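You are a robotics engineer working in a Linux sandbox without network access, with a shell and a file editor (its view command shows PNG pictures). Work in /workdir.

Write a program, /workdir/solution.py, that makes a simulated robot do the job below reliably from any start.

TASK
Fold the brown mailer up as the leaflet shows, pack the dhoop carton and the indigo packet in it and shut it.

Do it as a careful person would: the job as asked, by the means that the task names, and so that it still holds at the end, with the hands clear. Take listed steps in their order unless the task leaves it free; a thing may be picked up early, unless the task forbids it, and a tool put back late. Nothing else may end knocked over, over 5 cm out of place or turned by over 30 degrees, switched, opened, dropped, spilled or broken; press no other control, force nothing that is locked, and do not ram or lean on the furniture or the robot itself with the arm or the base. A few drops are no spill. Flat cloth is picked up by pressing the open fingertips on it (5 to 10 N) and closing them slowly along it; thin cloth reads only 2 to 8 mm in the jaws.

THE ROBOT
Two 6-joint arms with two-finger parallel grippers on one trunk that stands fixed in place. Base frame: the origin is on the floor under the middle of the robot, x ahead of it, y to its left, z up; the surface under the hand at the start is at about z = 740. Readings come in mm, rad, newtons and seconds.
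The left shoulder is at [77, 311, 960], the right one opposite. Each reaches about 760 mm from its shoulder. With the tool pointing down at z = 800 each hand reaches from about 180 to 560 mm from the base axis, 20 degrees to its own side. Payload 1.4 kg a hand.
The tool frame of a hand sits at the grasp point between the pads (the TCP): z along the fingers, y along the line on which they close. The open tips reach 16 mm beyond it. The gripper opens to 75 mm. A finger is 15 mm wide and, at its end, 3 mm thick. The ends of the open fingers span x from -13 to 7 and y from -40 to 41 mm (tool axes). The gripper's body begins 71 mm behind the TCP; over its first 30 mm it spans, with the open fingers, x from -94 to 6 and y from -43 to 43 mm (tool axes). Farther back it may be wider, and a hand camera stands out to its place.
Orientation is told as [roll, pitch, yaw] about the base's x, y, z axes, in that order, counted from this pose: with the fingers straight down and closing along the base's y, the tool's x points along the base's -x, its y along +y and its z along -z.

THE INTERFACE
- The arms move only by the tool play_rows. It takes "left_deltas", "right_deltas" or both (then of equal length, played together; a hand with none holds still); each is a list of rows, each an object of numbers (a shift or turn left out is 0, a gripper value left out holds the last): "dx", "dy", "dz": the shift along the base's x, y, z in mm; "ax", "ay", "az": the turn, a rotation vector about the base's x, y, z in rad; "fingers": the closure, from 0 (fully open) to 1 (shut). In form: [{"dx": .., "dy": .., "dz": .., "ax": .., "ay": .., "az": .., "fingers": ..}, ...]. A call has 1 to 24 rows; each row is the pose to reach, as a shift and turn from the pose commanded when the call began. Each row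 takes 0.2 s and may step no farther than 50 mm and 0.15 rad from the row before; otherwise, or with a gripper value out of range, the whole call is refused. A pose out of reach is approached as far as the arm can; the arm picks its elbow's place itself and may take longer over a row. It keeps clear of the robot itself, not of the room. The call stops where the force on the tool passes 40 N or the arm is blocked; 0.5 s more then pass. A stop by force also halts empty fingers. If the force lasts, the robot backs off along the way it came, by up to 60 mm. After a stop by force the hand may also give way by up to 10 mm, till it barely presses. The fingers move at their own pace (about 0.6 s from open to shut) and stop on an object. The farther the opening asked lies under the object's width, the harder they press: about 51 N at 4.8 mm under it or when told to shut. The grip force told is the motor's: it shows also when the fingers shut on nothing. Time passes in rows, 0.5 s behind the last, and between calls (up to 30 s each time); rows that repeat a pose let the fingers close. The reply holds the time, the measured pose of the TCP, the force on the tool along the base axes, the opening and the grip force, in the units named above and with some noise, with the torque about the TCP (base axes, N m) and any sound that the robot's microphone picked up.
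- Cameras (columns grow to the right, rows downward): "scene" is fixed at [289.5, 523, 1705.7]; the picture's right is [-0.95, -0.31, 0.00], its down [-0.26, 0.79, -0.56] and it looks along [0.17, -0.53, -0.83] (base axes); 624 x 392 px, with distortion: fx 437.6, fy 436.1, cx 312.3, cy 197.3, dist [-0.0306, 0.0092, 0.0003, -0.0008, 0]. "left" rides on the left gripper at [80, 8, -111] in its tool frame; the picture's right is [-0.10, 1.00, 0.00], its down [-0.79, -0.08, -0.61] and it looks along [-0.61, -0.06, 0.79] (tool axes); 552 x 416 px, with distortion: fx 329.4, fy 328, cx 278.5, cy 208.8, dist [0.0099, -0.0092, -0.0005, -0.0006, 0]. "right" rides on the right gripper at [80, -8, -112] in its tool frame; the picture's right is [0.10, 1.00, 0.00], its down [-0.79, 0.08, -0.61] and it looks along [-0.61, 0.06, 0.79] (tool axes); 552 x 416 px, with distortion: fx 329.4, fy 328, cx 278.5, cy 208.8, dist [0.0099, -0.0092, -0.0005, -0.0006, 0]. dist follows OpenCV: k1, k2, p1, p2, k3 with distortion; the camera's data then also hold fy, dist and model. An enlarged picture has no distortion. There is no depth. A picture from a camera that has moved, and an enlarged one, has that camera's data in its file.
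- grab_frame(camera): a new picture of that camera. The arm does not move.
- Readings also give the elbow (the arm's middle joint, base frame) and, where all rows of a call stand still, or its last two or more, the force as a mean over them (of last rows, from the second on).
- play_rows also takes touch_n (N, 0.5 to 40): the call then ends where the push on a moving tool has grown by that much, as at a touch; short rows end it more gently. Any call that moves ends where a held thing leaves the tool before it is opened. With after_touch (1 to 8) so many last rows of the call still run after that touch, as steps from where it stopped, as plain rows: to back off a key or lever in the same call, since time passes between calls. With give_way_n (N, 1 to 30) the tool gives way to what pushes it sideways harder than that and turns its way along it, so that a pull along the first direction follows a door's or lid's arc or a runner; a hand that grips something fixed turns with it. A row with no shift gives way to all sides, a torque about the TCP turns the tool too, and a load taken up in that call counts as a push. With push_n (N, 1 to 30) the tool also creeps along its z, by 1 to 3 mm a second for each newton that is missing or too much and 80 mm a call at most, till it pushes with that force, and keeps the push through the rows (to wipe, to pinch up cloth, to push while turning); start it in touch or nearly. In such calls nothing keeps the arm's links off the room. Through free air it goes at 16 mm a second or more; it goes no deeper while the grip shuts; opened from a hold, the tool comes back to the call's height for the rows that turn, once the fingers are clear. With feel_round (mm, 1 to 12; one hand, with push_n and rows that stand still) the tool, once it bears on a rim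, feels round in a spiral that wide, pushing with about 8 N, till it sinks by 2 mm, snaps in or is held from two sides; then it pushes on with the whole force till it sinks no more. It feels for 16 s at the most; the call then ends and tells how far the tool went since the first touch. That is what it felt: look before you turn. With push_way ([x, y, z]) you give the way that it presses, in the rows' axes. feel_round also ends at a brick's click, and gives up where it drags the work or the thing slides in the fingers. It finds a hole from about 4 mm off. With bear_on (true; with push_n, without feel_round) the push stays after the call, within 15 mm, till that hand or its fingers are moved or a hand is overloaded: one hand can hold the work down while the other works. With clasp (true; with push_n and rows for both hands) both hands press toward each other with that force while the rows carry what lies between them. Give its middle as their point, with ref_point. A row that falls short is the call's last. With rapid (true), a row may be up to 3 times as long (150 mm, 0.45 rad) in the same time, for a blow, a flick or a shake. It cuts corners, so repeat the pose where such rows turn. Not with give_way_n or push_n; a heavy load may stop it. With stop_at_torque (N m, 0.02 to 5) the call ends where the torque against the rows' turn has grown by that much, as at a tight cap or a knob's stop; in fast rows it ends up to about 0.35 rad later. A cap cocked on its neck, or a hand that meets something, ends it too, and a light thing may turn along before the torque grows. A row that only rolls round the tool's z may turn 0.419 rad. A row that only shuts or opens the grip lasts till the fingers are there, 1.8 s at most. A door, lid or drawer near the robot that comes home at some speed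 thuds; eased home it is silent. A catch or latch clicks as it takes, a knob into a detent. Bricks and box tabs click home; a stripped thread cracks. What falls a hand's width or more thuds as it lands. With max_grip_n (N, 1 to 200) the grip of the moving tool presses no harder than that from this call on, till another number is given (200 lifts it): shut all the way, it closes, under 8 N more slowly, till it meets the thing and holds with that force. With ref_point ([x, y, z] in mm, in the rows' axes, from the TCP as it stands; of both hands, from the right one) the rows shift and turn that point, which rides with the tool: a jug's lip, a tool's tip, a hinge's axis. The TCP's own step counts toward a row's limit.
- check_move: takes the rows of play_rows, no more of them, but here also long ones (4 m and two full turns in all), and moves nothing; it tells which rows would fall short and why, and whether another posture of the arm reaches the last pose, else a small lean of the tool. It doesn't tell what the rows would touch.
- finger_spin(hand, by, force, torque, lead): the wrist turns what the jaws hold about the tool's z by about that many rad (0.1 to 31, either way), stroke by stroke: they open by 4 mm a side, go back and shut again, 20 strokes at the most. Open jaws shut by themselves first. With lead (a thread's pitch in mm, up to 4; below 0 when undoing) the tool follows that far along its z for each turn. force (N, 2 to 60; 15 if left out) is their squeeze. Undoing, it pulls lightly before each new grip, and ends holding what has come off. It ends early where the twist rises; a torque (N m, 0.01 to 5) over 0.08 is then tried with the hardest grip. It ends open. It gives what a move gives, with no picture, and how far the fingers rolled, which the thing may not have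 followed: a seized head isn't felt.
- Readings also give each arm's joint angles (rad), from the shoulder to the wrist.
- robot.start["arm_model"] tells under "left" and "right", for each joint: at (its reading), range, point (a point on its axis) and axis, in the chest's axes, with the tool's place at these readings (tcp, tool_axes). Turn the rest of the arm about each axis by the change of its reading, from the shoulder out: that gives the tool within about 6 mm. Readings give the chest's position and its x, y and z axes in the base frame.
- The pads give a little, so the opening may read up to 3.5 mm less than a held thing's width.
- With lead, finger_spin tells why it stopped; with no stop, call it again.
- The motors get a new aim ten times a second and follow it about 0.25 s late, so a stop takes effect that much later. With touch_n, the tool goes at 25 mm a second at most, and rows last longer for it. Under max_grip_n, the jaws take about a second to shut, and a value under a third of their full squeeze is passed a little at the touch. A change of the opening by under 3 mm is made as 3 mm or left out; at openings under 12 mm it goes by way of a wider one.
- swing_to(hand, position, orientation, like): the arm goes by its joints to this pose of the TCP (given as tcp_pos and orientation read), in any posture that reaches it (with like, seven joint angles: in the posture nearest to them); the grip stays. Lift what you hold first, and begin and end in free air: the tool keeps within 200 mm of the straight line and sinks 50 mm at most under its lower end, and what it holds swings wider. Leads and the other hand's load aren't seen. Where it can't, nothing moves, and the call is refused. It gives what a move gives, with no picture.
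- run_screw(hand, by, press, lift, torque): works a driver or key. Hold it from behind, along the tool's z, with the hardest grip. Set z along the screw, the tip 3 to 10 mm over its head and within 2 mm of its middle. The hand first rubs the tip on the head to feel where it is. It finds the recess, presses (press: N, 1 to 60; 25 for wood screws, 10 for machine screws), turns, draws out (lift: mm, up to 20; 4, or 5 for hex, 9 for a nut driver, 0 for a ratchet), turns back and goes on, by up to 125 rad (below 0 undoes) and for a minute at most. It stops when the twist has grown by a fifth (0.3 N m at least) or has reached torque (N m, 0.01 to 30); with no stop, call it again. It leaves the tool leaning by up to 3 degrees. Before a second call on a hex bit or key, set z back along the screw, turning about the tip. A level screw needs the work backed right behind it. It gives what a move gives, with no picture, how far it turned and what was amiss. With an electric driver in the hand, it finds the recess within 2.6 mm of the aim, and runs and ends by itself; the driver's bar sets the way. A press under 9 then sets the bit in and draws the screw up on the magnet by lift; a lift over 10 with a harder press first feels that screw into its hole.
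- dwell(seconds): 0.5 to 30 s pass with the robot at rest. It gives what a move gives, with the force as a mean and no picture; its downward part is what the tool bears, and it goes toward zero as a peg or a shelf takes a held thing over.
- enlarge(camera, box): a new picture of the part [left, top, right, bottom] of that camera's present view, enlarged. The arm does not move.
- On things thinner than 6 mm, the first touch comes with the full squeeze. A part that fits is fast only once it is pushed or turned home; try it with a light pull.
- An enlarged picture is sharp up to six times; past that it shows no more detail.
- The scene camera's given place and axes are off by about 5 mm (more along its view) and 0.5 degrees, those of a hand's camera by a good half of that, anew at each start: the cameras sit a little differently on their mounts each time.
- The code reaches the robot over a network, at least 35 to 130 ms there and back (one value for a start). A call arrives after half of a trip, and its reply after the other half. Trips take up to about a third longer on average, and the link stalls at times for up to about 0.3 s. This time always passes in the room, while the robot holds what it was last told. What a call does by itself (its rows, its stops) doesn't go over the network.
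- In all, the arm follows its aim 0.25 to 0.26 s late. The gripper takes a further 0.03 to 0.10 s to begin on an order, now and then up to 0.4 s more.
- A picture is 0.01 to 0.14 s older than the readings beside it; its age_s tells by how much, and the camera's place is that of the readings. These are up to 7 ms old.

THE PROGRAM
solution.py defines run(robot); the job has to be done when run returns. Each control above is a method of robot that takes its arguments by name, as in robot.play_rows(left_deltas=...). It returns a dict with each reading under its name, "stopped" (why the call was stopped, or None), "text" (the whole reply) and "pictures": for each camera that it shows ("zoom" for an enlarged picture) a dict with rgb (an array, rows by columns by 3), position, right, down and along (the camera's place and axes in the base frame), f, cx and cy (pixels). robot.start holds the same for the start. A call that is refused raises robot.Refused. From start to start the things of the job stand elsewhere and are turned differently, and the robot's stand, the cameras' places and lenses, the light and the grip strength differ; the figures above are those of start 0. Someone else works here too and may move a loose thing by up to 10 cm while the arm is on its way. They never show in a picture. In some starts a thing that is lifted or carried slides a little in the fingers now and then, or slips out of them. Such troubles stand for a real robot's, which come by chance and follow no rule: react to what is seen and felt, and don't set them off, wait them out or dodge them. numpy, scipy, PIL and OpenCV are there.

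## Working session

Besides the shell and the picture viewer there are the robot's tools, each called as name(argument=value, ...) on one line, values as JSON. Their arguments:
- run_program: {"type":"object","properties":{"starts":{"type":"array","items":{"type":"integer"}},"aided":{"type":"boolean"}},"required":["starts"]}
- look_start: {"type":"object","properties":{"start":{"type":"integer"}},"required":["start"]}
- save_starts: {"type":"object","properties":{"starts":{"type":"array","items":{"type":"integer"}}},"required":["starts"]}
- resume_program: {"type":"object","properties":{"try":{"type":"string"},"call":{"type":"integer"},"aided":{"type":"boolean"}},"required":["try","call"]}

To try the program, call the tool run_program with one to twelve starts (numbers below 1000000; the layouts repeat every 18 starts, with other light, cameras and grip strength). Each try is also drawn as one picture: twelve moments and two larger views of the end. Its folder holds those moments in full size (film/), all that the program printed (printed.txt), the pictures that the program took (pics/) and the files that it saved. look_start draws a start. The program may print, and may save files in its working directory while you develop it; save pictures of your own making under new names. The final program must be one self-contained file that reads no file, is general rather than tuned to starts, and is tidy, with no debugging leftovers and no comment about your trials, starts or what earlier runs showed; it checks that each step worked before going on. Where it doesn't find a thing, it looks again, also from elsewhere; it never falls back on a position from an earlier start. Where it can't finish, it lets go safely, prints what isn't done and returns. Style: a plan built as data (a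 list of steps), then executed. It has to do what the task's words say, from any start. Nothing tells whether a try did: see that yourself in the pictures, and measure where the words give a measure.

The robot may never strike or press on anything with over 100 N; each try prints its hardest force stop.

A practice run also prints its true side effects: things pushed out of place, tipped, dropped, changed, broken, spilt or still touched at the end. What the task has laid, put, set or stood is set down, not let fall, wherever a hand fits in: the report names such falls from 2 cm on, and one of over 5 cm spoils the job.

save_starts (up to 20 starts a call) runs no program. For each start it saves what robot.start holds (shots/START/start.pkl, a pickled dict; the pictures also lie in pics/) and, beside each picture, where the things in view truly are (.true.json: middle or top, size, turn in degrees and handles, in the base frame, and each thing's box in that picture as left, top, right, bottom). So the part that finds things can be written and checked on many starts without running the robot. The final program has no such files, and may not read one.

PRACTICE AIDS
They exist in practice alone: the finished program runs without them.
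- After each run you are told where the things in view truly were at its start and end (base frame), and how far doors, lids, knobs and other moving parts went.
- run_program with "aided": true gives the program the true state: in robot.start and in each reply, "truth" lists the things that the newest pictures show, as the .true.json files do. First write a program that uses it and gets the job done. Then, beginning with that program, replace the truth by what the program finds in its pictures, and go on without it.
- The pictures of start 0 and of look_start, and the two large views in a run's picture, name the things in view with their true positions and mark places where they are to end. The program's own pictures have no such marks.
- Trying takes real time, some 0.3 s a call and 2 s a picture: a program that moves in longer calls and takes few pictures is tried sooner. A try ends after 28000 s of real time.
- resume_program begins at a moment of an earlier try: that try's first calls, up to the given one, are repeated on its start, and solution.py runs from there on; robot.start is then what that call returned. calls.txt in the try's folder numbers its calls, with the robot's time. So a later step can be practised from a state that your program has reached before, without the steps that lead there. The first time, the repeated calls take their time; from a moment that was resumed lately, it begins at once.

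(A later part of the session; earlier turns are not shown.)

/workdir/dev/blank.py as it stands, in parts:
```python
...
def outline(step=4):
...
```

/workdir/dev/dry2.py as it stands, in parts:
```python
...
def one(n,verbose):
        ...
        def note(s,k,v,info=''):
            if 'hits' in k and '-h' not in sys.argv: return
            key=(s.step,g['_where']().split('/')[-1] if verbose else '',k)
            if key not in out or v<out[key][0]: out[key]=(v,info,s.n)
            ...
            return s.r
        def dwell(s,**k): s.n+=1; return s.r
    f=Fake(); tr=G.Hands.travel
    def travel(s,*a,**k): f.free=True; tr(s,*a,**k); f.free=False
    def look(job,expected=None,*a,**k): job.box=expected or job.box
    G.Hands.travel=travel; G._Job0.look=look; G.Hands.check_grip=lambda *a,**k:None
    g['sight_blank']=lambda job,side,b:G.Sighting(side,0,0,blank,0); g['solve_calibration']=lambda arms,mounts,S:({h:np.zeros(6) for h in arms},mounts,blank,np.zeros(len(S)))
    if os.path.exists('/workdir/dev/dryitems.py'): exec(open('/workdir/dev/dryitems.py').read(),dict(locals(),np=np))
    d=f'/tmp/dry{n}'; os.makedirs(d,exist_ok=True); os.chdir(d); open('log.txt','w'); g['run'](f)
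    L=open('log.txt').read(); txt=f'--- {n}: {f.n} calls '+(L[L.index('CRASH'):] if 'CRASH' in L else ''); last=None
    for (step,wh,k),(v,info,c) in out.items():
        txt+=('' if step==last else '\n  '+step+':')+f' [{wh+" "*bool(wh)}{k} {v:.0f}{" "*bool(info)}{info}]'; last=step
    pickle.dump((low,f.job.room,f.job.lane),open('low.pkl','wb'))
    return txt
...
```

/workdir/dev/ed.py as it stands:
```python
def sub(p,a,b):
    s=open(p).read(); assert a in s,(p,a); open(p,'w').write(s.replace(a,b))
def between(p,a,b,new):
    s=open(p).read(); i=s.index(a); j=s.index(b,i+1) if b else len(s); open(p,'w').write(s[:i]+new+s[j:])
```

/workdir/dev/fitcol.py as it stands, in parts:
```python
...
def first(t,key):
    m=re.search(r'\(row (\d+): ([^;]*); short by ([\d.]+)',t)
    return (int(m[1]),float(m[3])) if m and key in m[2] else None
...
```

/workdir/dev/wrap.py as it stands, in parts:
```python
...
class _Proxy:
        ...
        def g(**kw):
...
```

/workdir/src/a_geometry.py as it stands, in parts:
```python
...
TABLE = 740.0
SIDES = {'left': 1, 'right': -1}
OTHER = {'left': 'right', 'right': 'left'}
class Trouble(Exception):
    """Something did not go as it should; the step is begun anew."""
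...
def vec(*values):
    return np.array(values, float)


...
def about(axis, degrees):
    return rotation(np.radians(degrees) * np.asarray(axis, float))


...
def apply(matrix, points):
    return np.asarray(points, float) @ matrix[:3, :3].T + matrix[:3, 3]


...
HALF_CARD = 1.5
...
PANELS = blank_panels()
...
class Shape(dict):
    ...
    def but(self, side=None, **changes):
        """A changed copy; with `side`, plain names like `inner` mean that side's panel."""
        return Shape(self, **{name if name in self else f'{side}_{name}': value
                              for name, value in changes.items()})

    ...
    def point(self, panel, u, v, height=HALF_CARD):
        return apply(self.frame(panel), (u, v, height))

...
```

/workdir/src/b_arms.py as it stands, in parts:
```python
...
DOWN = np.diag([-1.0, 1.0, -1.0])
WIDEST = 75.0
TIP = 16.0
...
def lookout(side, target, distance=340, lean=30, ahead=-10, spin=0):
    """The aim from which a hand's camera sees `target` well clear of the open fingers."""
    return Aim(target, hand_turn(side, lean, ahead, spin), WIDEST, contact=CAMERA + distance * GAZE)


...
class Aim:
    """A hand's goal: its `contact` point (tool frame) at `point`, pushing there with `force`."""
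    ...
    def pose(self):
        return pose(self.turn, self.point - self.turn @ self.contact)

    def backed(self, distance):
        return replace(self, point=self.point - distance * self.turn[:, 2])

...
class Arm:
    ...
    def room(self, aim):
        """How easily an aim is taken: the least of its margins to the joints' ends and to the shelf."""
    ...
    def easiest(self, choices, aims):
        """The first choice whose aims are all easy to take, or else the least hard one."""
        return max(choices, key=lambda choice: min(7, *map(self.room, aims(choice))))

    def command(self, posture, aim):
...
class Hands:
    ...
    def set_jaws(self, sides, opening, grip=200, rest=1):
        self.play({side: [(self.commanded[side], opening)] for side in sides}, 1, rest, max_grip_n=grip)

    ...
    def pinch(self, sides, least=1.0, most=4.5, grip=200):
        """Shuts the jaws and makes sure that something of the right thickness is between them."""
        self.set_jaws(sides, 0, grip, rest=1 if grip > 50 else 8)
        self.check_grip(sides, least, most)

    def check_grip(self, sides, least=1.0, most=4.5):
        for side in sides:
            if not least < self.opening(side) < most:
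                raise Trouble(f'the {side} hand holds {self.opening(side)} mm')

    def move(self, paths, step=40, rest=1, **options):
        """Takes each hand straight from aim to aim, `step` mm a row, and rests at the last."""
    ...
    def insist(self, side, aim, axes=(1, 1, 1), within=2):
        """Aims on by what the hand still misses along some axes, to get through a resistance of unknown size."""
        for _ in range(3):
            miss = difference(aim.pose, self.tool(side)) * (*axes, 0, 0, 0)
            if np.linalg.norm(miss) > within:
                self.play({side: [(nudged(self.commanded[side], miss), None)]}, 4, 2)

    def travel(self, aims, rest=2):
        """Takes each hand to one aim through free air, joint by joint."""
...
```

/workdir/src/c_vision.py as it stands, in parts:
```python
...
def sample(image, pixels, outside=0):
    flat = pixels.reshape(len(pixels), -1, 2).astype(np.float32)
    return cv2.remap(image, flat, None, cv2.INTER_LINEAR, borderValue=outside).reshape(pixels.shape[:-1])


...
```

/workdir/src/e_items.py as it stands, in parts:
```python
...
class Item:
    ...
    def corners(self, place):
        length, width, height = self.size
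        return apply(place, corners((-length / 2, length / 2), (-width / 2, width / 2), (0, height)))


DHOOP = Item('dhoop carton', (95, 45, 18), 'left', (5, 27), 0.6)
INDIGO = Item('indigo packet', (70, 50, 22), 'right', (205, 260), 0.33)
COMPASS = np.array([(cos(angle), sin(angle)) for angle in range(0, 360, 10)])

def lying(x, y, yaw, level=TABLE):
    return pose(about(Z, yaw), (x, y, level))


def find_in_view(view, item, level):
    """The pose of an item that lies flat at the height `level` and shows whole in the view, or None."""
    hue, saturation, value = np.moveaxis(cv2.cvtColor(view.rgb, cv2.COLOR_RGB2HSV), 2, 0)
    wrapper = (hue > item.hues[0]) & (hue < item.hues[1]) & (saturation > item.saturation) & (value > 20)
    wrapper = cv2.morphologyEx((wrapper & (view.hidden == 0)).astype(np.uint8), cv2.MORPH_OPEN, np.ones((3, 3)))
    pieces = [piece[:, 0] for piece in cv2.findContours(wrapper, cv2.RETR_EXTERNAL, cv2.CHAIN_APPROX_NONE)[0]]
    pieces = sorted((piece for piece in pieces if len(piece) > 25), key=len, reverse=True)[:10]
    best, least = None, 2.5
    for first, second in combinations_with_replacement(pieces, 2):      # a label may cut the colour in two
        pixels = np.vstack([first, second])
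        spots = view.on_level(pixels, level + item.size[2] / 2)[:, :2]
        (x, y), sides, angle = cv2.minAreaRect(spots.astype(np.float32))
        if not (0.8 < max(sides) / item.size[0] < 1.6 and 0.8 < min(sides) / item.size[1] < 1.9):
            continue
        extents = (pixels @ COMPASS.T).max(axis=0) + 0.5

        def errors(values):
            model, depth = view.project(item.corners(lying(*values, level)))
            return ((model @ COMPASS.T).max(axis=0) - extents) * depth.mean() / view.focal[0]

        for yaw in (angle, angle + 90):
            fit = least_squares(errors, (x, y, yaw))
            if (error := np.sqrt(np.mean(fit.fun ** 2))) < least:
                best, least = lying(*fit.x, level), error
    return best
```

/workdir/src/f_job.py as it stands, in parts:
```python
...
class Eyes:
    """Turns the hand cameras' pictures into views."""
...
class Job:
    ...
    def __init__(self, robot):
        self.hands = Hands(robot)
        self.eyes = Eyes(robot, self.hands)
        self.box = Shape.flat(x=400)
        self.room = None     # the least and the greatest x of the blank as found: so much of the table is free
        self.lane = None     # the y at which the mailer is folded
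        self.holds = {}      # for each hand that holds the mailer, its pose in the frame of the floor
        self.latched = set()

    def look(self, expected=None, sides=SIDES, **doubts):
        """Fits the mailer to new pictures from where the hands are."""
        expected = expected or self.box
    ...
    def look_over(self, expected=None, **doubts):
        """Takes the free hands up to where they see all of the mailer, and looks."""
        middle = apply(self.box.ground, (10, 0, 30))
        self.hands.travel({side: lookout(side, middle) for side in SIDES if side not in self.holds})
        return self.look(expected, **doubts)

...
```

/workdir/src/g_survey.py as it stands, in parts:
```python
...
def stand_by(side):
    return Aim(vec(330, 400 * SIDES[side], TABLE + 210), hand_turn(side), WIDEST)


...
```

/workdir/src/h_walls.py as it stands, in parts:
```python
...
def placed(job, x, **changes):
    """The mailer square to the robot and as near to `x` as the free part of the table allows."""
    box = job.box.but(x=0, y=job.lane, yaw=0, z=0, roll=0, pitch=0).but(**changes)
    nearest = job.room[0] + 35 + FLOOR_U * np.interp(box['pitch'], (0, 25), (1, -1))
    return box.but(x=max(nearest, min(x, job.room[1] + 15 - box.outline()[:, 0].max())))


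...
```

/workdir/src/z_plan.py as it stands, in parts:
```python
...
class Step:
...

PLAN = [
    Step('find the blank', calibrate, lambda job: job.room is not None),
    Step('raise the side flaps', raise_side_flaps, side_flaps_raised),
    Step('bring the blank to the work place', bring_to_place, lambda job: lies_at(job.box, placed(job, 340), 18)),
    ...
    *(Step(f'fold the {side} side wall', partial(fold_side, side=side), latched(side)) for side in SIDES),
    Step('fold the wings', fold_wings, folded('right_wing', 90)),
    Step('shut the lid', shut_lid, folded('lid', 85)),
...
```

```bash
cd /workdir; cat > src/j_pack.py <<'E'
# ---------------------------------------------------------------------------------------------------
# Steps: the things to be packed
# ---------------------------------------------------------------------------------------------------

GENTLE = 8       # the grip on an item
HOVER = 120      # the distance from which an item is looked at before and after it is handled
PLAIN_GRASPS = [(flip, ahead, 0) for ahead in (0, 15, 30, 45) for flip in (0, 180)]
SKEW_GRASPS = [(flip, ahead, lean) for lean in (0, 10, -10, 20, -20) for ahead in (0, 15, 30, -15, -30) for flip in (0, 180)]


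def by_sides(place, grasp, opening=None, rise=0):
    """The aim that has an item's long sides between the fingertips."""
    flip, ahead, lean = grasp
    turn = place[:3, :3] @ about(Z, flip) @ about(X, lean) @ about(Y, -ahead) @ DOWN
    return Aim(apply(place, (0, 0, 7 + rise)), turn, opening, contact=(0, 0, TIP))


def way_to_item(place, grasp):
    return [by_sides(place, grasp, WIDEST).backed(distance) for distance in (HOVER, 0)]


def nearer_hand(job, point):
    return 'left' if point[1] > job.lane else 'right'


def easy_to_pack(job, place):
    arm = job.hands.arms[nearer_hand(job, place[:3, 3])]
    return any(min(map(arm.room, way_to_item(place, grasp))) > 4 for grasp in PLAIN_GRASPS)


def in_the_way(job, points):
    """Whether the blank or the hands on it will sweep over any of the points on their way to the work place."""
    box, place = job.box, placed(job, 340)
    for share in np.linspace(0, 1, 5):
        ground = box.but(**{name: box[name] + (place[name] - box[name]) * share for name in ('x', 'y', 'yaw')}).ground
        u, v, _ = apply(np.linalg.inv(ground), points).T
        if ((np.abs(v) < 290) & (np.abs(u) < 145) | (np.abs(v) < 155) & (u < 300)).any():
            return True
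    return False


def look_at(job, spot):
    side = nearer_hand(job, spot)
    aims = [lookout(side, spot, 380, lean, ahead) for lean in (10, 30, -10) for ahead in (10, 25, -10)]
    job.hands.travel({side: job.hands.arms[side].easiest(aims, lambda aim: [aim]), OTHER[side]: stand_by(OTHER[side])})
    return job.eyes.view(side)


def spots_on(side):
    return [vec(x, y * SIDES[side], TABLE) for x, y in ((450, 300), (310, 300), (560, 350), (500, 150), (320, 120))]


def find_item(job, item):
    """Searches the table for an item, first where it was seen last."""
    last = [job.items[item][:3, 3]] if item in job.items else []
    for spot in last + spots_on(item.side) + spots_on(OTHER[item.side]):
        place = find_in_view(look_at(job, spot), item, TABLE)
        if place is not None and np.linalg.norm(place[:3, 3] - spot) < 300:
            job.items[item] = place
            return place
    raise Trouble(f'the {item.name} is not to be seen')


def pick_up(job, item, grasps):
    """Grips an item once a close look has shown that it still lies where it did. Returns hand and grasp."""
    hands = job.hands
    for _ in range(4):
        place = job.items[item]
        side = nearer_hand(job, place[:3, 3])
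        grasp = hands.arms[side].easiest(grasps, partial(way_to_item, place))
        hands.travel({side: way_to_item(place, grasp)[0], OTHER[side]: stand_by(OTHER[side])}, rest=3)
        seen = find_in_view(job.eyes.view(side), item, TABLE)
        if seen is None:
            seen = find_item(job, item)
        job.items[item] = seen = seen if seen[:3, 0] @ place[:3, 0] > 0 else seen @ pose(about(Z, 180))
        if np.abs(item.corners(seen) - item.corners(place)).max() < 20:
            break
    else:
        raise Trouble(f'the {item.name} does not show in one place')
    aim = by_sides(seen, grasp, WIDEST)
    hands.move({side: [aim.backed(45)]}, rest=0)
    hands.move({side: [aim]}, step=15, rest=2)
    hands.insist(side, aim)
    hands.pinch([side], item.size[1] - 6, item.size[1] + 4, GENTLE)
    return side, grasp


def put_down(job, item, side, grasp, place):
    """Lowers the held item to `place`, and draws the fingers up along it."""
    hands, width = job.hands, item.size[1]
    hands.move({side: [by_sides(place, grasp, rise=12)]}, step=20, rest=2)
    hands.check_grip([side], width - 6, width + 4)
    hands.move({side: [by_sides(place, grasp)]}, step=6, rest=2)
    hands.insist(side, by_sides(place, grasp), within=1.5)
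    hands.set_jaws([side], width + 7, rest=2)
    hands.move({side: [by_sides(place, grasp, rise=rise) for rise in (25, 100)]}, step=20, rest=0)
    job.items[item] = place


def free_places(job, item, side):
    """Places for an item on the bare table and out of the way, the nearest first."""
    here, margin = job.items[item], replace(item, size=(item.size[0] + 40, item.size[1] + 50, 0))
    for spot in spots_on(side)[:3]:
        view = look_at(job, spot)
        bare = bare_table(view)
        places = [pose(about(Z, turn) @ here[:3, :3], (x, job.lane + SIDES[side] * y, TABLE))
                  for turn, x, y in product((0, 30, -30, 60, -60), range(300, 600, 15), range(180, 480, 15))]
        places = [place for place in places
                  if job.room[0] < margin.corners(place)[:, 0].min() and item.corners(place)[:, 0].max() < job.room[1] + 10
                  and sample(bare, view.project(margin.footprint(place))[0]).min() > 0.5
                  and not in_the_way(job, item.footprint(place))]
        if places:
            return sorted(places, key=lambda place: np.abs(item.corners(place) - item.corners(here)).sum())
    raise Trouble(f'there is no free place for the {item.name}')


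def set_aside(job, item):
    """Moves an item that is in the way, or hard to take, to a better place."""
    hands, here = job.hands, find_item(job, item)
    if easy_to_pack(job, here) and not in_the_way(job, item.footprint(here)):
        return
    places = free_places(job, item, nearer_hand(job, here[:3, 3]))
    side, grasp = pick_up(job, item, PLAIN_GRASPS + SKEW_GRASPS)
    here = job.items[item]
    places = [place if place[:3, 0] @ here[:3, 0] > 0 else place @ pose(about(Z, 180)) for place in places]
    place = next((place for place in places if hands.arms[side].room(by_sides(place, grasp)) > 4 and easy_to_pack(job, place)), here)
    hands.move({side: [by_sides(each, grasp, rise=22) for each in (here, place)]}, step=25, rest=0)
    put_down(job, item, side, grasp, place)
    find_item(job, item)


def out_of_the_way(job, item):
    return item in job.items and not in_the_way(job, replace(item, size=np.subtract(item.size, 12)).footprint(job.items[item]))


def pack(job, item):
    """Lays an item crosswise into the middle of the mailer, on top of what is there."""
    hands, level = job.hands, 2 * HALF_CARD + sum(each.size[2] for each in job.packed)
    if not easy_to_pack(job, find_item(job, item)):
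        set_aside(job, item)
    side, grasp = pick_up(job, item, PLAIN_GRASPS)
    sign, width = SIDES[side], item.size[1]
    place = job.box.ground @ pose(about(Z, grasp[0] - 90 * sign), level * Z)
    above = by_sides(place, grasp, rise=88 - level)
    hands.move({side: [by_sides(job.items[item], grasp, rise=88)]}, step=25, rest=0)
    hands.check_grip([side], width - 6, width + 4)
    hands.travel({side: replace(above, point=above.point + 210 * sign * job.box.ground[:3, 1])}, rest=0)
    hands.check_grip([side], width - 6, width + 4)
    hands.move({side: [above]}, step=30, rest=2)
    hands.check_grip([side], width - 6, width + 4)
    hands.insist(side, above, within=1.5)
    put_down(job, item, side, grasp, place)
    hands.move({side: [by_sides(place, (grasp[0], 0, 0), WIDEST, rise=HOVER + 30)]}, rest=3)
    seen = find_in_view(job.eyes.view(side), item, TABLE + level)
    job.look_over()
    if seen is not None and np.abs(apply(np.linalg.inv(job.box.ground), item.corners(seen))[:, :2] / (44, 68)).max() < 1:
        job.packed.append(item)


E
python3 - <<'E'
import sys; sys.path.insert(0,'dev')
from ed import *
sub('src/e_items.py','''(0, height)))

''','''(0, height)))

    def footprint(self, place):
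        return apply(place, corners(*(np.linspace(-span / 2, span / 2, 7) for span in self.size[:2]), (0,)))

''')
sub('src/e_items.py',"(5, 27), 0.6)","(5, 27), 0.52)")
sub('src/e_items.py',"(205, 260), 0.33)","(205, 260), 0.28)")
sub('src/e_items.py','''def find_in_view(''','''def bare_table(view):
    """Where the view shows the plain grey of the table."""
    _, saturation, value = np.moveaxis(cv2.cvtColor(cv2.blur(view.rgb, (3, 3)), cv2.COLOR_RGB2HSV), 2, 0)
    grey = (saturation < 0.2) & (view.hidden == 0)
    return (grey & (value > 0.4 * np.median(value[grey]))).astype(np.float32)


def find_in_view(''')
sub('src/f_job.py',"        self.latched = set()\n","        self.latched = set()\n        self.items = {}      # where each item was seen last\n        self.packed = []\n")
sub('src/z_plan.py',"    Step('raise the side flaps'","""    *(Step(f'see that the {item.name} is out of the way', partial(set_aside, item=item), partial(out_of_the_way, item=item))
      for item in (DHOOP, INDIGO)),
    Step('raise the side flaps'""")
sub('src/z_plan.py',"    Step('fold the wings'","""    *(Step(f'pack the {item.name}', partial(pack, item=item), packed(item)) for item in (DHOOP, INDIGO)),
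    Step('fold the wings'""")
sub('src/z_plan.py',"PLAN = [","def packed(item):\n    return lambda job: item in job.packed\n\n\nPLAN = [")
sub('src/b_arms.py',"""        return max(choices, key=lambda choice: min(7, *map(self.room, aims(choice))))
""","""        rooms = []
        for choice in choices:
            rooms.append(min(map(self.room, aims(choice))))
            if rooms[-1] > 7:
                break
        return choices[np.argmax(rooms)]
""")
E
cat > dev/dryitems.py <<'E'
_pr=f.play_rows
def _p(**k):
    r=_pr(**k); j=f.job
    if j.room:
        P=np.array([j.box.point(n,*(np.array(a)+(np.array(b)-a)*t)) for n,p in G.PANELS.items() for a,b in zip(p.outline,p.outline[1:]+p.outline[:1]) for t in(0,.25,.5,.75)]); low.append(('B '+f.step,P[P[:,2]<764]))
    return r
f.play_rows=_p
TRUE={it:G.lying(*T[it.name]['centre'][:2],T[it.name]['yaw']) for it in (G.DHOOP,G.INDIGO)}
LEFT={0:420,6:340,10:340,11:340}.get(n,max(340,T['dhoop carton']['centre'][1]+60))
class _V:
    def project(s,P): return np.c_[P[:,0]/2,P[:,1]/2+400],None
def _bare(v):
    b=np.ones((800,500),'f4'); b[int(LEFT/2+400):]=0
    for it,P in TRUE.items(): G.cv2.fillConvexPoly(b,G.cv2.convexHull(_V().project(it.corners(P))[0].astype('i4')),0)
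    return b
_pd=g['put_down']
def _put(job,item,side,grasp,place):
    out[(f.step,'',f'put {grasp} {place[:3,3].round()}')]=(0,'',0); TRUE[item]=place; _pd(job,item,side,grasp,place)
    pickle.dump({k.name:v for k,v in TRUE.items() if v[2,3]<741},open(f'items{len(job.packed)}{int("pack" in f.step)}.pkl','wb'))
g['put_down']=_put; g['bare_table']=_bare; g['find_in_view']=lambda v,it,level:TRUE[it]; G.Eyes.view=lambda s,side:_V()
E
./b; export OMP_NUM_THREADS=1; time python3 dev/dry2.py 5 9 11 0
```

```text
CRASH NameError("name 'pickle' is not defined")
CRASH NameError("name 'pickle' is not defined")
CRASH NameError("name 'pickle' is not defined")
CRASH NameError("name 'pickle' is not defined")
--- 5: 32 calls CRASH Traceback (most recent call last):
  File "solution.py", line 1821, in run
    try: _run0(_Proxy(robot))
         ~~~~~^^^^^^^^^^^^^^^
  File "solution.py", line 1715, in run
    if not carry_out(job, step):
           ~~~~~~~~~^^^^^^^^^^^
  File "solution.py", line 1812, in carry_out
    return _carry0(job,step)
  File "solution.py", line 1708, in carry_out
    step.act(job)
    ~~~~~~~~^^^^^
  File "solution.py", line 1523, in set_aside
    put_down(job, item, side, grasp, place)
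    ~~~~~~~~^^^^^^^^^^^^^^^^^^^^^^^^^^^^^^^
  File "<string>", line 19, in _put
NameError: name 'pickle' is not defined. Did you forget to import 'pickle'?

end real 3

  see that the indigo packet is out of the way: [put (0, 0, 0) [ 420. -405.  740.] 0]
--- 9: 31 calls CRASH Traceback (most recent call last):
  File "solution.py", line 1821, in run
    try: _run0(_Proxy(robot))
         ~~~~~^^^^^^^^^^^^^^^
  File "solution.py", line 1715, in run
    if not carry_out(job, step):
           ~~~~~~~~~^^^^^^^^^^^
  File "solution.py", line 1812, in carry_out
    return _carry0(job,step)
  File "solution.py", line 1708, in carry_out
    step.act(job)
    ~~~~~~~~^^^^^
  File "solution.py", line 1523, in set_aside
    put_down(job, item, side, grasp, place)
    ~~~~~~~~^^^^^^^^^^^^^^^^^^^^^^^^^^^^^^^
  File "<string>", line 19, in _put
NameError: name 'pickle' is not defined. Did you forget to import 'pickle'?

end real 5

  see that the dhoop carton is out of the way: [put (180, -15, 0) [405. 360. 740.] 0]
--- 11: 31 calls CRASH Traceback (most recent call last):
  File "solution.py", line 1821, in run
    try: _run0(_Proxy(robot))
         ~~~~~^^^^^^^^^^^^^^^
  File "solution.py", line 1715, in run
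    if not carry_out(job, step):
           ~~~~~~~~~^^^^^^^^^^^
  File "solution.py", line 1812, in carry_out
    return _carry0(job,step)
  File "solution.py", line 1708, in carry_out
    step.act(job)
    ~~~~~~~~^^^^^
  File "solution.py", line 1523, in set_aside
    put_down(job, item, side, grasp, place)
    ~~~~~~~~^^^^^^^^^^^^^^^^^^^^^^^^^^^^^^^
  File "<string>", line 19, in _put
NameError: name 'pickle' is not defined. Did you forget to import 'pickle'?

end real 3

  see that the dhoop carton is out of the way: [put (0, 0, 0) [480. 206. 740.] 0]
--- 0: 31 calls CRASH Traceback (most recent call last):
  File "solution.py", line 1821, in run
    try: _run0(_Proxy(robot))
         ~~~~~^^^^^^^^^^^^^^^
  File "solution.py", line 1715, in run
    if not carry_out(job, step):
           ~~~~~~~~~^^^^^^^^^^^
  File "solution.py", line 1812, in carry_out
    return _carry0(job,step)
  File "solution.py", line 1708, in carry_out
    step.act(job)
    ~~~~~~~~^^^^^
  File "solution.py", line 1523, in set_aside
    put_down(job, item, side, grasp, place)
    ~~~~~~~~^^^^^^^^^^^^^^^^^^^^^^^^^^^^^^^
  File "<string>", line 19, in _put
NameError: name 'pickle' is not defined. Did you forget to import 'pickle'?

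end real 3

  see that the dhoop carton is out of the way: [put (180, 0, 0) [390. 344. 740.] 0]
real	0m9.397s
user	0m14.591s
sys	0m0.351s
```

```bash
cd /workdir; python3 - <<'E'
import sys; sys.path.insert(0,'dev')
from ed import *
sub('dev/dryitems.py',"    pickle.dump({k.name:v for k,v in TRUE.items() if v[2,3]<741},open(f'items{len(job.packed)}{int(\"pack\" in f.step)}.pkl','wb'))\n","")
sub('dev/dryitems.py',"    return r\nf.play_rows","""        for it,W in TRUE.items():
            if it.name in f.step or W[2,3]>741 or 'see that' in f.step: continue
            for st_,Q in low[seen[0]:]:
                if len(Q):
                    d=np.linalg.norm(np.maximum(np.abs(G.apply(np.linalg.inv(W),Q)[:,:2])-np.array(it.size[:2])/2,0),axis=1).min()
                    if d<14: f.note(('blank' if st_[0]=='B' else 'hand')+' near '+it.name[:5],d)
        seen[0]=len(low)
    return r
seen=[0]
f.play_rows""")
E
export OMP_NUM_THREADS=1; time python3 dev/dry2.py | sed 's/see that the //; s/ is out of the way//'
```

```text
CRASH Trouble('there is no free place for the dhoop carton')
Not done: dhoop carton; see that the indigo packet is out of the way; raise the side flaps; bring the blank to the work place; crease the back wall; fold up the front wall; fold up the back wall; fold in the left back ear; fold in the left front ear; fold in the right back ear; fold in the right front ear; fold the left side wall; fold the right side wall; pack the dhoop carton; pack the indigo packet; fold the wings; shut the lid
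CRASH Trouble('there is no free place for the dhoop carton')
CRASH Trouble('there is no free place for the dhoop carton')
CRASH Trouble('there is no free place for the dhoop carton')
Not done: dhoop carton; see that the indigo packet is out of the way; raise the side flaps; bring the blank to the work place; crease the back wall; fold up the front wall; fold up the back wall; fold in the left back ear; fold in the left front ear; fold in the right back ear; fold in the right front ear; fold the left side wall; fold the right side wall; pack the dhoop carton; pack the indigo packet; fold the wings; shut the lid
CRASH Trouble('there is no free place for the dhoop carton')
CRASH Trouble('there is no free place for the dhoop carton')
CRASH Trouble('there is no free place for the dhoop carton')
Not done: dhoop carton; see that the indigo packet is out of the way; raise the side flaps; bring the blank to the work place; crease the back wall; fold up the front wall; fold up the back wall; fold in the left back ear; fold in the left front ear; fold in the right back ear; fold in the right front ear; fold the left side wall; fold the right side wall; pack the dhoop carton; pack the indigo packet; fold the wings; shut the lid
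--- 0: 280 calls 
  dhoop carton: [put (180, 0, 0) [390. 344. 740.] 0]
  indigo packet: [put (0, 0, 10) [ 540. -286.  740.] 0]
  fold up the front wall: [lim lj4 1]
  pack the dhoop carton: [put (180, 0, 0) [385. -16. 743.] 0] [lim lj4 2]
  pack the indigo packet: [put (0, 0, 0) [385. -16. 761.] 0]
--- 1: 24 calls CRASH Traceback (most recent call last):
  File "solution.py", line 1821, in run
    try: _run0(_Proxy(robot))
         ~~~~~^^^^^^^^^^^^^^^
  File "solution.py", line 1715, in run
    if not carry_out(job, step):
           ~~~~~~~~~^^^^^^^^^^^
  File "solution.py", line 1812, in carry_out
    return _carry0(job,step)
  File "solution.py", line 1708, in carry_out
    step.act(job)
    ~~~~~~~~^^^^^
  File "solution.py", line 1517, in set_aside
    places = free_places(job, item, nearer_hand(job, here[:3, 3]))
  File "solution.py", line 1509, in free_places
    raise Trouble(f'there is no free place for the {item.name}')
solx.Trouble: there is no free place for the dhoop carton

end real 5

--- 2: 279 calls 
  dhoop carton: [put (180, 0, 0) [525. 330. 740.] 0]
  indigo packet: [put (180, 15, 0) [ 525. -300.  740.] 0]
  fold up the front wall: [lim lj4 0]
  pack the dhoop carton: [put (180, 15, 0) [385.   0. 743.] 0]
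  pack the indigo packet: [put (180, 15, 0) [385.   0. 761.] 0] [lim rj4 1]
--- 3: 24 calls CRASH Traceback (most recent call last):
  File "solution.py", line 1821, in run
    try: _run0(_Proxy(robot))
         ~~~~~^^^^^^^^^^^^^^^
  File "solution.py", line 1715, in run
    if not carry_out(job, step):
           ~~~~~~~~~^^^^^^^^^^^
  File "solution.py", line 1812, in carry_out
    return _carry0(job,step)
  File "solution.py", line 1708, in carry_out
    step.act(job)
    ~~~~~~~~^^^^^
  File "solution.py", line 1517, in set_aside
    places = free_places(job, item, nearer_hand(job, here[:3, 3]))
  File "solution.py", line 1509, in free_places
    raise Trouble(f'there is no free place for the {item.name}')
solx.Trouble: there is no free place for the dhoop carton

end real 4

--- 4: 32 calls 
  dhoop carton: [put (0, 0, 0) [475. 373. 740.] 0]
--- 5: 269 calls 
  indigo packet: [put (0, 0, 0) [ 420. -405.  740.] 0]
  fold up the front wall: [lim lj4 0]
  pack the dhoop carton: [put (180, 0, 0) [385.   0. 743.] 0]
  pack the indigo packet: [put (0, 0, 0) [385.   0. 761.] 0] [lim rj4 1]
--- 6: 268 calls 
  dhoop carton: [put (180, 0, 0) [540. 250. 740.] 0]
  fold up the front wall: [lim lj4 2]
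  pack the dhoop carton: [put (180, 15, 0) [385. -34. 743.] 0] [lim lj4 1]
  pack the indigo packet: [put (180, 30, 0) [385. -34. 761.] 0]
  fold the wings: [lim rj4 0] [lim rj6 0]
--- 7: 279 calls 
  dhoop carton: [put (180, 0, 0) [501. 294. 740.] 0]
  indigo packet: [put (0, 0, 0) [ 540. -329.  740.] 0]
  fold up the front wall: [lim lj4 1]
  pack the dhoop carton: [put (180, 0, 0) [385. -14. 743.] 0] [lim lj4 2]
  pack the indigo packet: [put (0, 0, 0) [385. -14. 761.] 0]
--- 8: 24 calls CRASH Traceback (most recent call last):
  File "solution.py", line 1821, in run
    try: _run0(_Proxy(robot))
         ~~~~~^^^^^^^^^^^^^^^
  File "solution.py", line 1715, in run
    if not carry_out(job, step):
           ~~~~~~~~~^^^^^^^^^^^
  File "solution.py", line 1812, in carry_out
    return _carry0(job,step)
  File "solution.py", line 1708, in carry_out
    step.act(job)
    ~~~~~~~~^^^^^
  File "solution.py", line 1517, in set_aside
    places = free_places(job, item, nearer_hand(job, here[:3, 3]))
  File "solution.py", line 1509, in free_places
    raise Trouble(f'there is no free place for the {item.name}')
solx.Trouble: there is no free place for the dhoop carton

end real 5

--- 9: 279 calls 
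  dhoop carton: [put (180, -15, 0) [405. 360. 740.] 0]
  indigo packet: [put (0, -15, 0) [ 300. -330.  740.] 0]
  fold up the front wall: [lim lj4 0]
  pack the dhoop carton: [put (180, 0, 0) [385.   0. 743.] 0]
  pack the indigo packet: [put (0, 0, 0) [385.   0. 761.] 0] [lim rj4 1]
--- 10: 32 calls 
  dhoop carton: [put (0, 0, 0) [526. 168. 740.] 0]
--- 11: 268 calls 
  dhoop carton: [put (0, 0, 0) [480. 206. 740.] 0]
  raise the side flaps: [shelf l 7]
  crease the back wall: [shelf l 3] [shelf r 4]
  fold up the front wall: [shelf l 1]
  pack the dhoop carton: [put (0, 0, 0) [385. -50. 743.] 0] [lim lj4 3]
  pack the indigo packet: [put (0, 15, 0) [385. -50. 761.] 0]
  fold the wings: [lim rj4 0] [lim rj6 0]
--- 12: 24 calls CRASH Traceback (most recent call last):
  File "solution.py", line 1821, in run
    try: _run0(_Proxy(robot))
         ~~~~~^^^^^^^^^^^^^^^
  File "solution.py", line 1715, in run
    if not carry_out(job, step):
           ~~~~~~~~~^^^^^^^^^^^
  File "solution.py", line 1812, in carry_out
    return _carry0(job,step)
  File "solution.py", line 1708, in carry_out
    step.act(job)
    ~~~~~~~~^^^^^
  File "solution.py", line 1517, in set_aside
    places = free_places(job, item, nearer_hand(job, here[:3, 3]))
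  File "solution.py", line 1509, in free_places
    raise Trouble(f'there is no free place for the {item.name}')
solx.Trouble: there is no free place for the dhoop carton

end real 5

--- 13: 24 calls CRASH Traceback (most recent call last):
  File "solution.py", line 1821, in run
    try: _run0(_Proxy(robot))
         ~~~~~^^^^^^^^^^^^^^^
  File "solution.py", line 1715, in run
    if not carry_out(job, step):
           ~~~~~~~~~^^^^^^^^^^^
  File "solution.py", line 1812, in carry_out
    return _carry0(job,step)
  File "solution.py", line 1708, in carry_out
    step.act(job)
    ~~~~~~~~^^^^^
  File "solution.py", line 1517, in set_aside
    places = free_places(job, item, nearer_hand(job, here[:3, 3]))
  File "solution.py", line 1509, in free_places
    raise Trouble(f'there is no free place for the {item.name}')
solx.Trouble: there is no free place for the dhoop carton

end real 4

--- 14: 24 calls CRASH Traceback (most recent call last):
  File "solution.py", line 1821, in run
    try: _run0(_Proxy(robot))
         ~~~~~^^^^^^^^^^^^^^^
  File "solution.py", line 1715, in run
    if not carry_out(job, step):
           ~~~~~~~~~^^^^^^^^^^^
  File "solution.py", line 1812, in carry_out
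    return _carry0(job,step)
  File "solution.py", line 1708, in carry_out
    step.act(job)
    ~~~~~~~~^^^^^
  File "solution.py", line 1517, in set_aside
    places = free_places(job, item, nearer_hand(job, here[:3, 3]))
  File "solution.py", line 1509, in free_places
    raise Trouble(f'there is no free place for the {item.name}')
solx.Trouble: there is no free place for the dhoop carton

end real 3

--- 15: 281 calls 
  dhoop carton: [put (0, 0, 0) [480. 345. 740.] 0]
  indigo packet: [put (180, 15, 0) [ 540. -330.  740.] 0]
  fold up the front wall: [lim lj4 1]
  pack the dhoop carton: [put (0, 0, 0) [385.   0. 743.] 0]
  pack the indigo packet: [put (0, 0, 0) [385.   0. 761.] 0] [lim rj4 1]
--- 16: 24 calls CRASH Traceback (most recent call last):
  File "solution.py", line 1821, in run
    try: _run0(_Proxy(robot))
         ~~~~~^^^^^^^^^^^^^^^
  File "solution.py", line 1715, in run
    if not carry_out(job, step):
           ~~~~~~~~~^^^^^^^^^^^
  File "solution.py", line 1812, in carry_out
    return _carry0(job,step)
  File "solution.py", line 1708, in carry_out
    step.act(job)
    ~~~~~~~~^^^^^
  File "solution.py", line 1517, in set_aside
    places = free_places(job, item, nearer_hand(job, here[:3, 3]))
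  File "solution.py", line 1509, in free_places
    raise Trouble(f'there is no free place for the {item.name}')
solx.Trouble: there is no free place for the dhoop carton

end real 4

--- 17: 32 calls 
  dhoop carton: [put (180, 0, 0) [471. 373. 740.] 0]
real	1m5.999s
user	2m8.864s
sys	0m0.563s
```

```bash
cd /workdir; python3 - <<'E'
import sys; sys.path.insert(0,'dev')
from ed import *
sub('dev/dry2.py',"(L[L.index('CRASH'):] if 'CRASH' in L else '')","(' '.join(L[L.index('CRASH'):].split('\\n')[-7:-2])[-260:] if 'CRASH' in L else '')")
sub('dev/dry2.py',"    d=f'/tmp/dry{n}'","    g['print']=lambda *a:out.update({(f.step,'',' '.join(map(str,a))[:90]):(0,'',0)})\n    d=f'/tmp/dry{n}'")
E
cp dev/dryitems.py /tmp/dryitems.bak; echo "g['in_the_way']=lambda *a:False; g['easy_to_pack']=lambda *a:True" >> dev/dryitems.py; export OMP_NUM_THREADS=1; python3 dev/dry2.py | grep -E "^---|near" | sed -E 's/\[(lim|shelf|put|IK)[^]]*\]//g' | cut -c1-150; cp /tmp/dryitems.bak dev/dryitems.py; python3 /tmp/t5.py >/dev/null
```

```text
--- 0: 260 calls 
  bring the blank to the work place: [hand near dhoop 2]
  crease the back wall: [hand near dhoop 0]
  fold in the right back ear: [hand near dhoop 5]
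--- 1: 267 calls 
--- 2: 257 calls 
  bring the blank to the work place: [blank near indig 8]
  crease the back wall: [blank near indig 8]
  fold up the front wall: [blank near indig 7] 
--- 3: 258 calls 
--- 4: 257 calls 
  bring the blank to the work place: [hand near indig 12]
  crease the back wall: [hand near indig 13]
--- 5: 258 calls 
  crease the back wall: [hand near indig 10]
--- 6: 257 calls 
  bring the blank to the work place: [hand near dhoop 0] [blank near dhoop 0]
  crease the back wall: [blank near dhoop 0] [hand near dhoop 0]
  fold up the front wall:  [blank near dhoop 0]
  fold up the back wall: [blank near dhoop 0]
  fold in the left back ear: [blank near dhoop 0]
  fold in the left front ear: [blank near dhoop 0]
  fold in the right back ear: [blank near dhoop 0]
  fold in the right front ear: [blank near dhoop 5]
  fold the left side wall: [blank near dhoop 5] [hand near dhoop 5]
--- 7: 257 calls 
--- 8: 257 calls 
--- 9: 257 calls 
--- 10: 257 calls 
  raise the side flaps: [hand near dhoop 5]
--- 11: 257 calls 
  bring the blank to the work place: [hand near dhoop 0]
  crease the back wall:   [hand near dhoop 0]
  fold up the front wall: [blank near dhoop 8] 
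  fold in the right back ear: [hand near dhoop 0]
  fold the left side wall: [hand near dhoop 0]
--- 12: 260 calls 
--- 13: 257 calls 
--- 14: 257 calls 
--- 15: 258 calls 
  bring the blank to the work place: [hand near dhoop 0]
--- 16: 257 calls 
  raise the side flaps: [blank near indig 3]
  bring the blank to the work place: [blank near indig 2] [hand near dhoop 0] [hand near indig 4]
  crease the back wall: [hand near indig 0] [hand near dhoop 8]
  fold up the back wall: [hand near indig 0] [hand near dhoop 0]
  fold in the left back ear: [hand near indig 0]
  fold in the right back ear: [hand near indig 0]
  fold the right side wall: [hand near indig 0]
--- 17: 257 calls 
  bring the blank to the work place: [hand near indig 0]
  crease the back wall: [hand near indig 6]
  fold up the back wall: [hand near indig 9] [blank near indig 14]
  fold in the left back ear: [blank near indig 14] [hand near indig 5]
  fold in the right back ear: [hand near indig 5] [blank near indig 14]
  fold in the right front ear: [blank near indig 14]
  fold the left side wall: [blank near indig 14]
  fold the right side wall: [blank near indig 14] [hand near indig 5]
```

View /tmp/a.png

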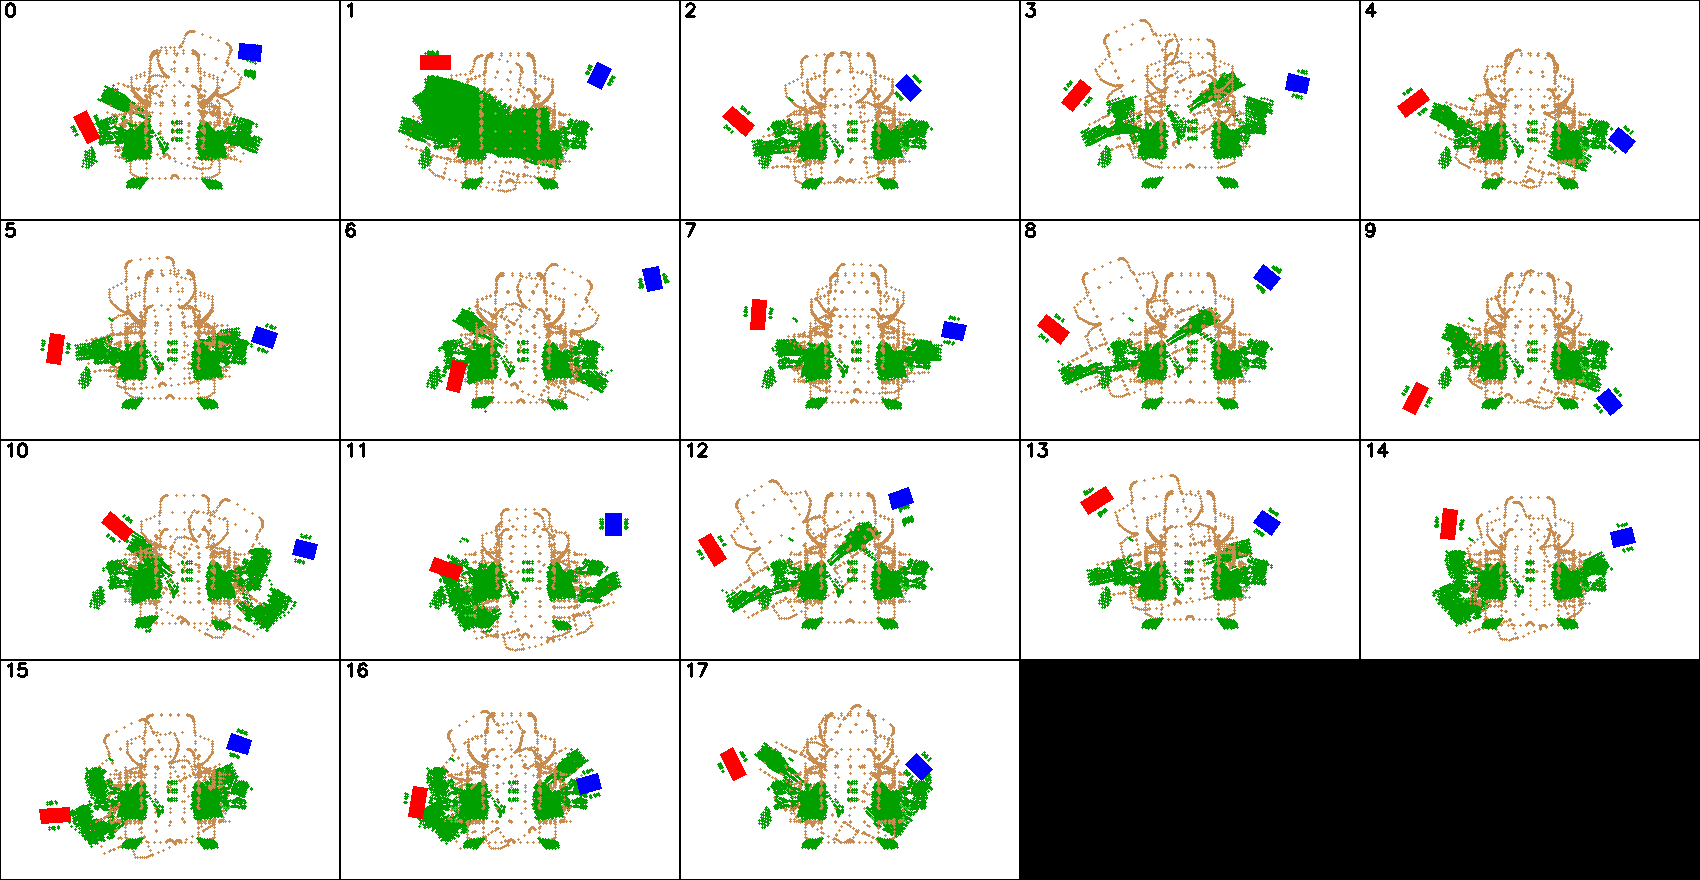

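```bash
cd /workdir; python3 - <<'E'
import pickle,numpy as np
low,room,lane=pickle.load(open('/tmp/dry1/low.pkl','rb'))
from collections import Counter
c=Counter()
for s,P in low:
    if s[0]!='B': c[s]+=len(P)
print(c)
E
grep -v look /tmp/dry1/log.txt | head -30; export OMP_NUM_THREADS=1;  echo "g['in_the_way']=lambda *a:False; g['easy_to_pack']=lambda *a:True" >> dev/dryitems.py; python3 dev/dry2.py 1 -v;  cp /tmp/dryitems.bak dev/dryitems.py
```

```text
Counter({'pack the dhoop carton': 67368, 'fold the left side wall': 5443, 'fold the right side wall': 3912, 'raise the side flaps': 918, 'bring the blank to the work place': 757, 'crease the back wall': 582, 'pack the indigo packet': 380, 'fold up the back wall': 349, 'fold in the right back ear': 271, 'fold in the left back ear': 162, 'fold up the front wall': 145, 'shut the lid': 5, 'see that the dhoop carton is out of the way': 0, 'see that the indigo packet is out of the way': 0, 'fold in the left front ear': 0, 'fold in the right front ear': 0, 'fold the wings': 0})
== find the blank call 0 t=0 real 0
  >> 1 calibrate 
  >> 2 calibrate 
  >> 3 calibrate 
  >> 4 calibrate 
  >> 5 calibrate 
  >> 6 calibrate 
  >> 7 calibrate 
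  >> 8 calibrate 
  >> 9 calibrate 
  >> 10 calibrate 
  >> 11 calibrate 
  >> 12 calibrate 
  >> 13 calibrate 
  >> 14 calibrate 
  >> 15 calibrate 
  >> 16 calibrate 
  >> 17 calibrate 
  >> 18 calibrate 
  >> 19 calibrate 
  >> 20 calibrate 
== see that the dhoop carton is out of the way call 20 t=0 real 2
== see that the indigo packet is out of the way call 21 t=0 real 2
== raise the side flaps call 22 t=0 real 2
  >> 23 raise_side_flaps 
  >> 24 raise_side_flaps 
  >> 25 raise_side_flaps 
  >> 26 raise_side_flaps 
  >> 27 raise_side_flaps 
  >> 28 raise_side_flaps 
--- 1: 267 calls 
  fold up the front wall: [let_flaps_go lim lj4 0]
  pack the dhoop carton: [insist leaflet l 9] [insist IK l -172] [insist lim lj3 0] [pinch IK l -35] [pinch lim lj3 0] [pack IK l -349] [pack lim lj3 0] [pack lim lj2 0] [pack leaflet l 6] [insist lim lj4 0] [put (0, 0, 0) [385.   0. 743.] 0] [put_down IK l -43] [put_down lim lj4 0]
  pack the indigo packet: [put (0, 15, 0) [385.   0. 761.] 0] [pack lim rj4 0]
```

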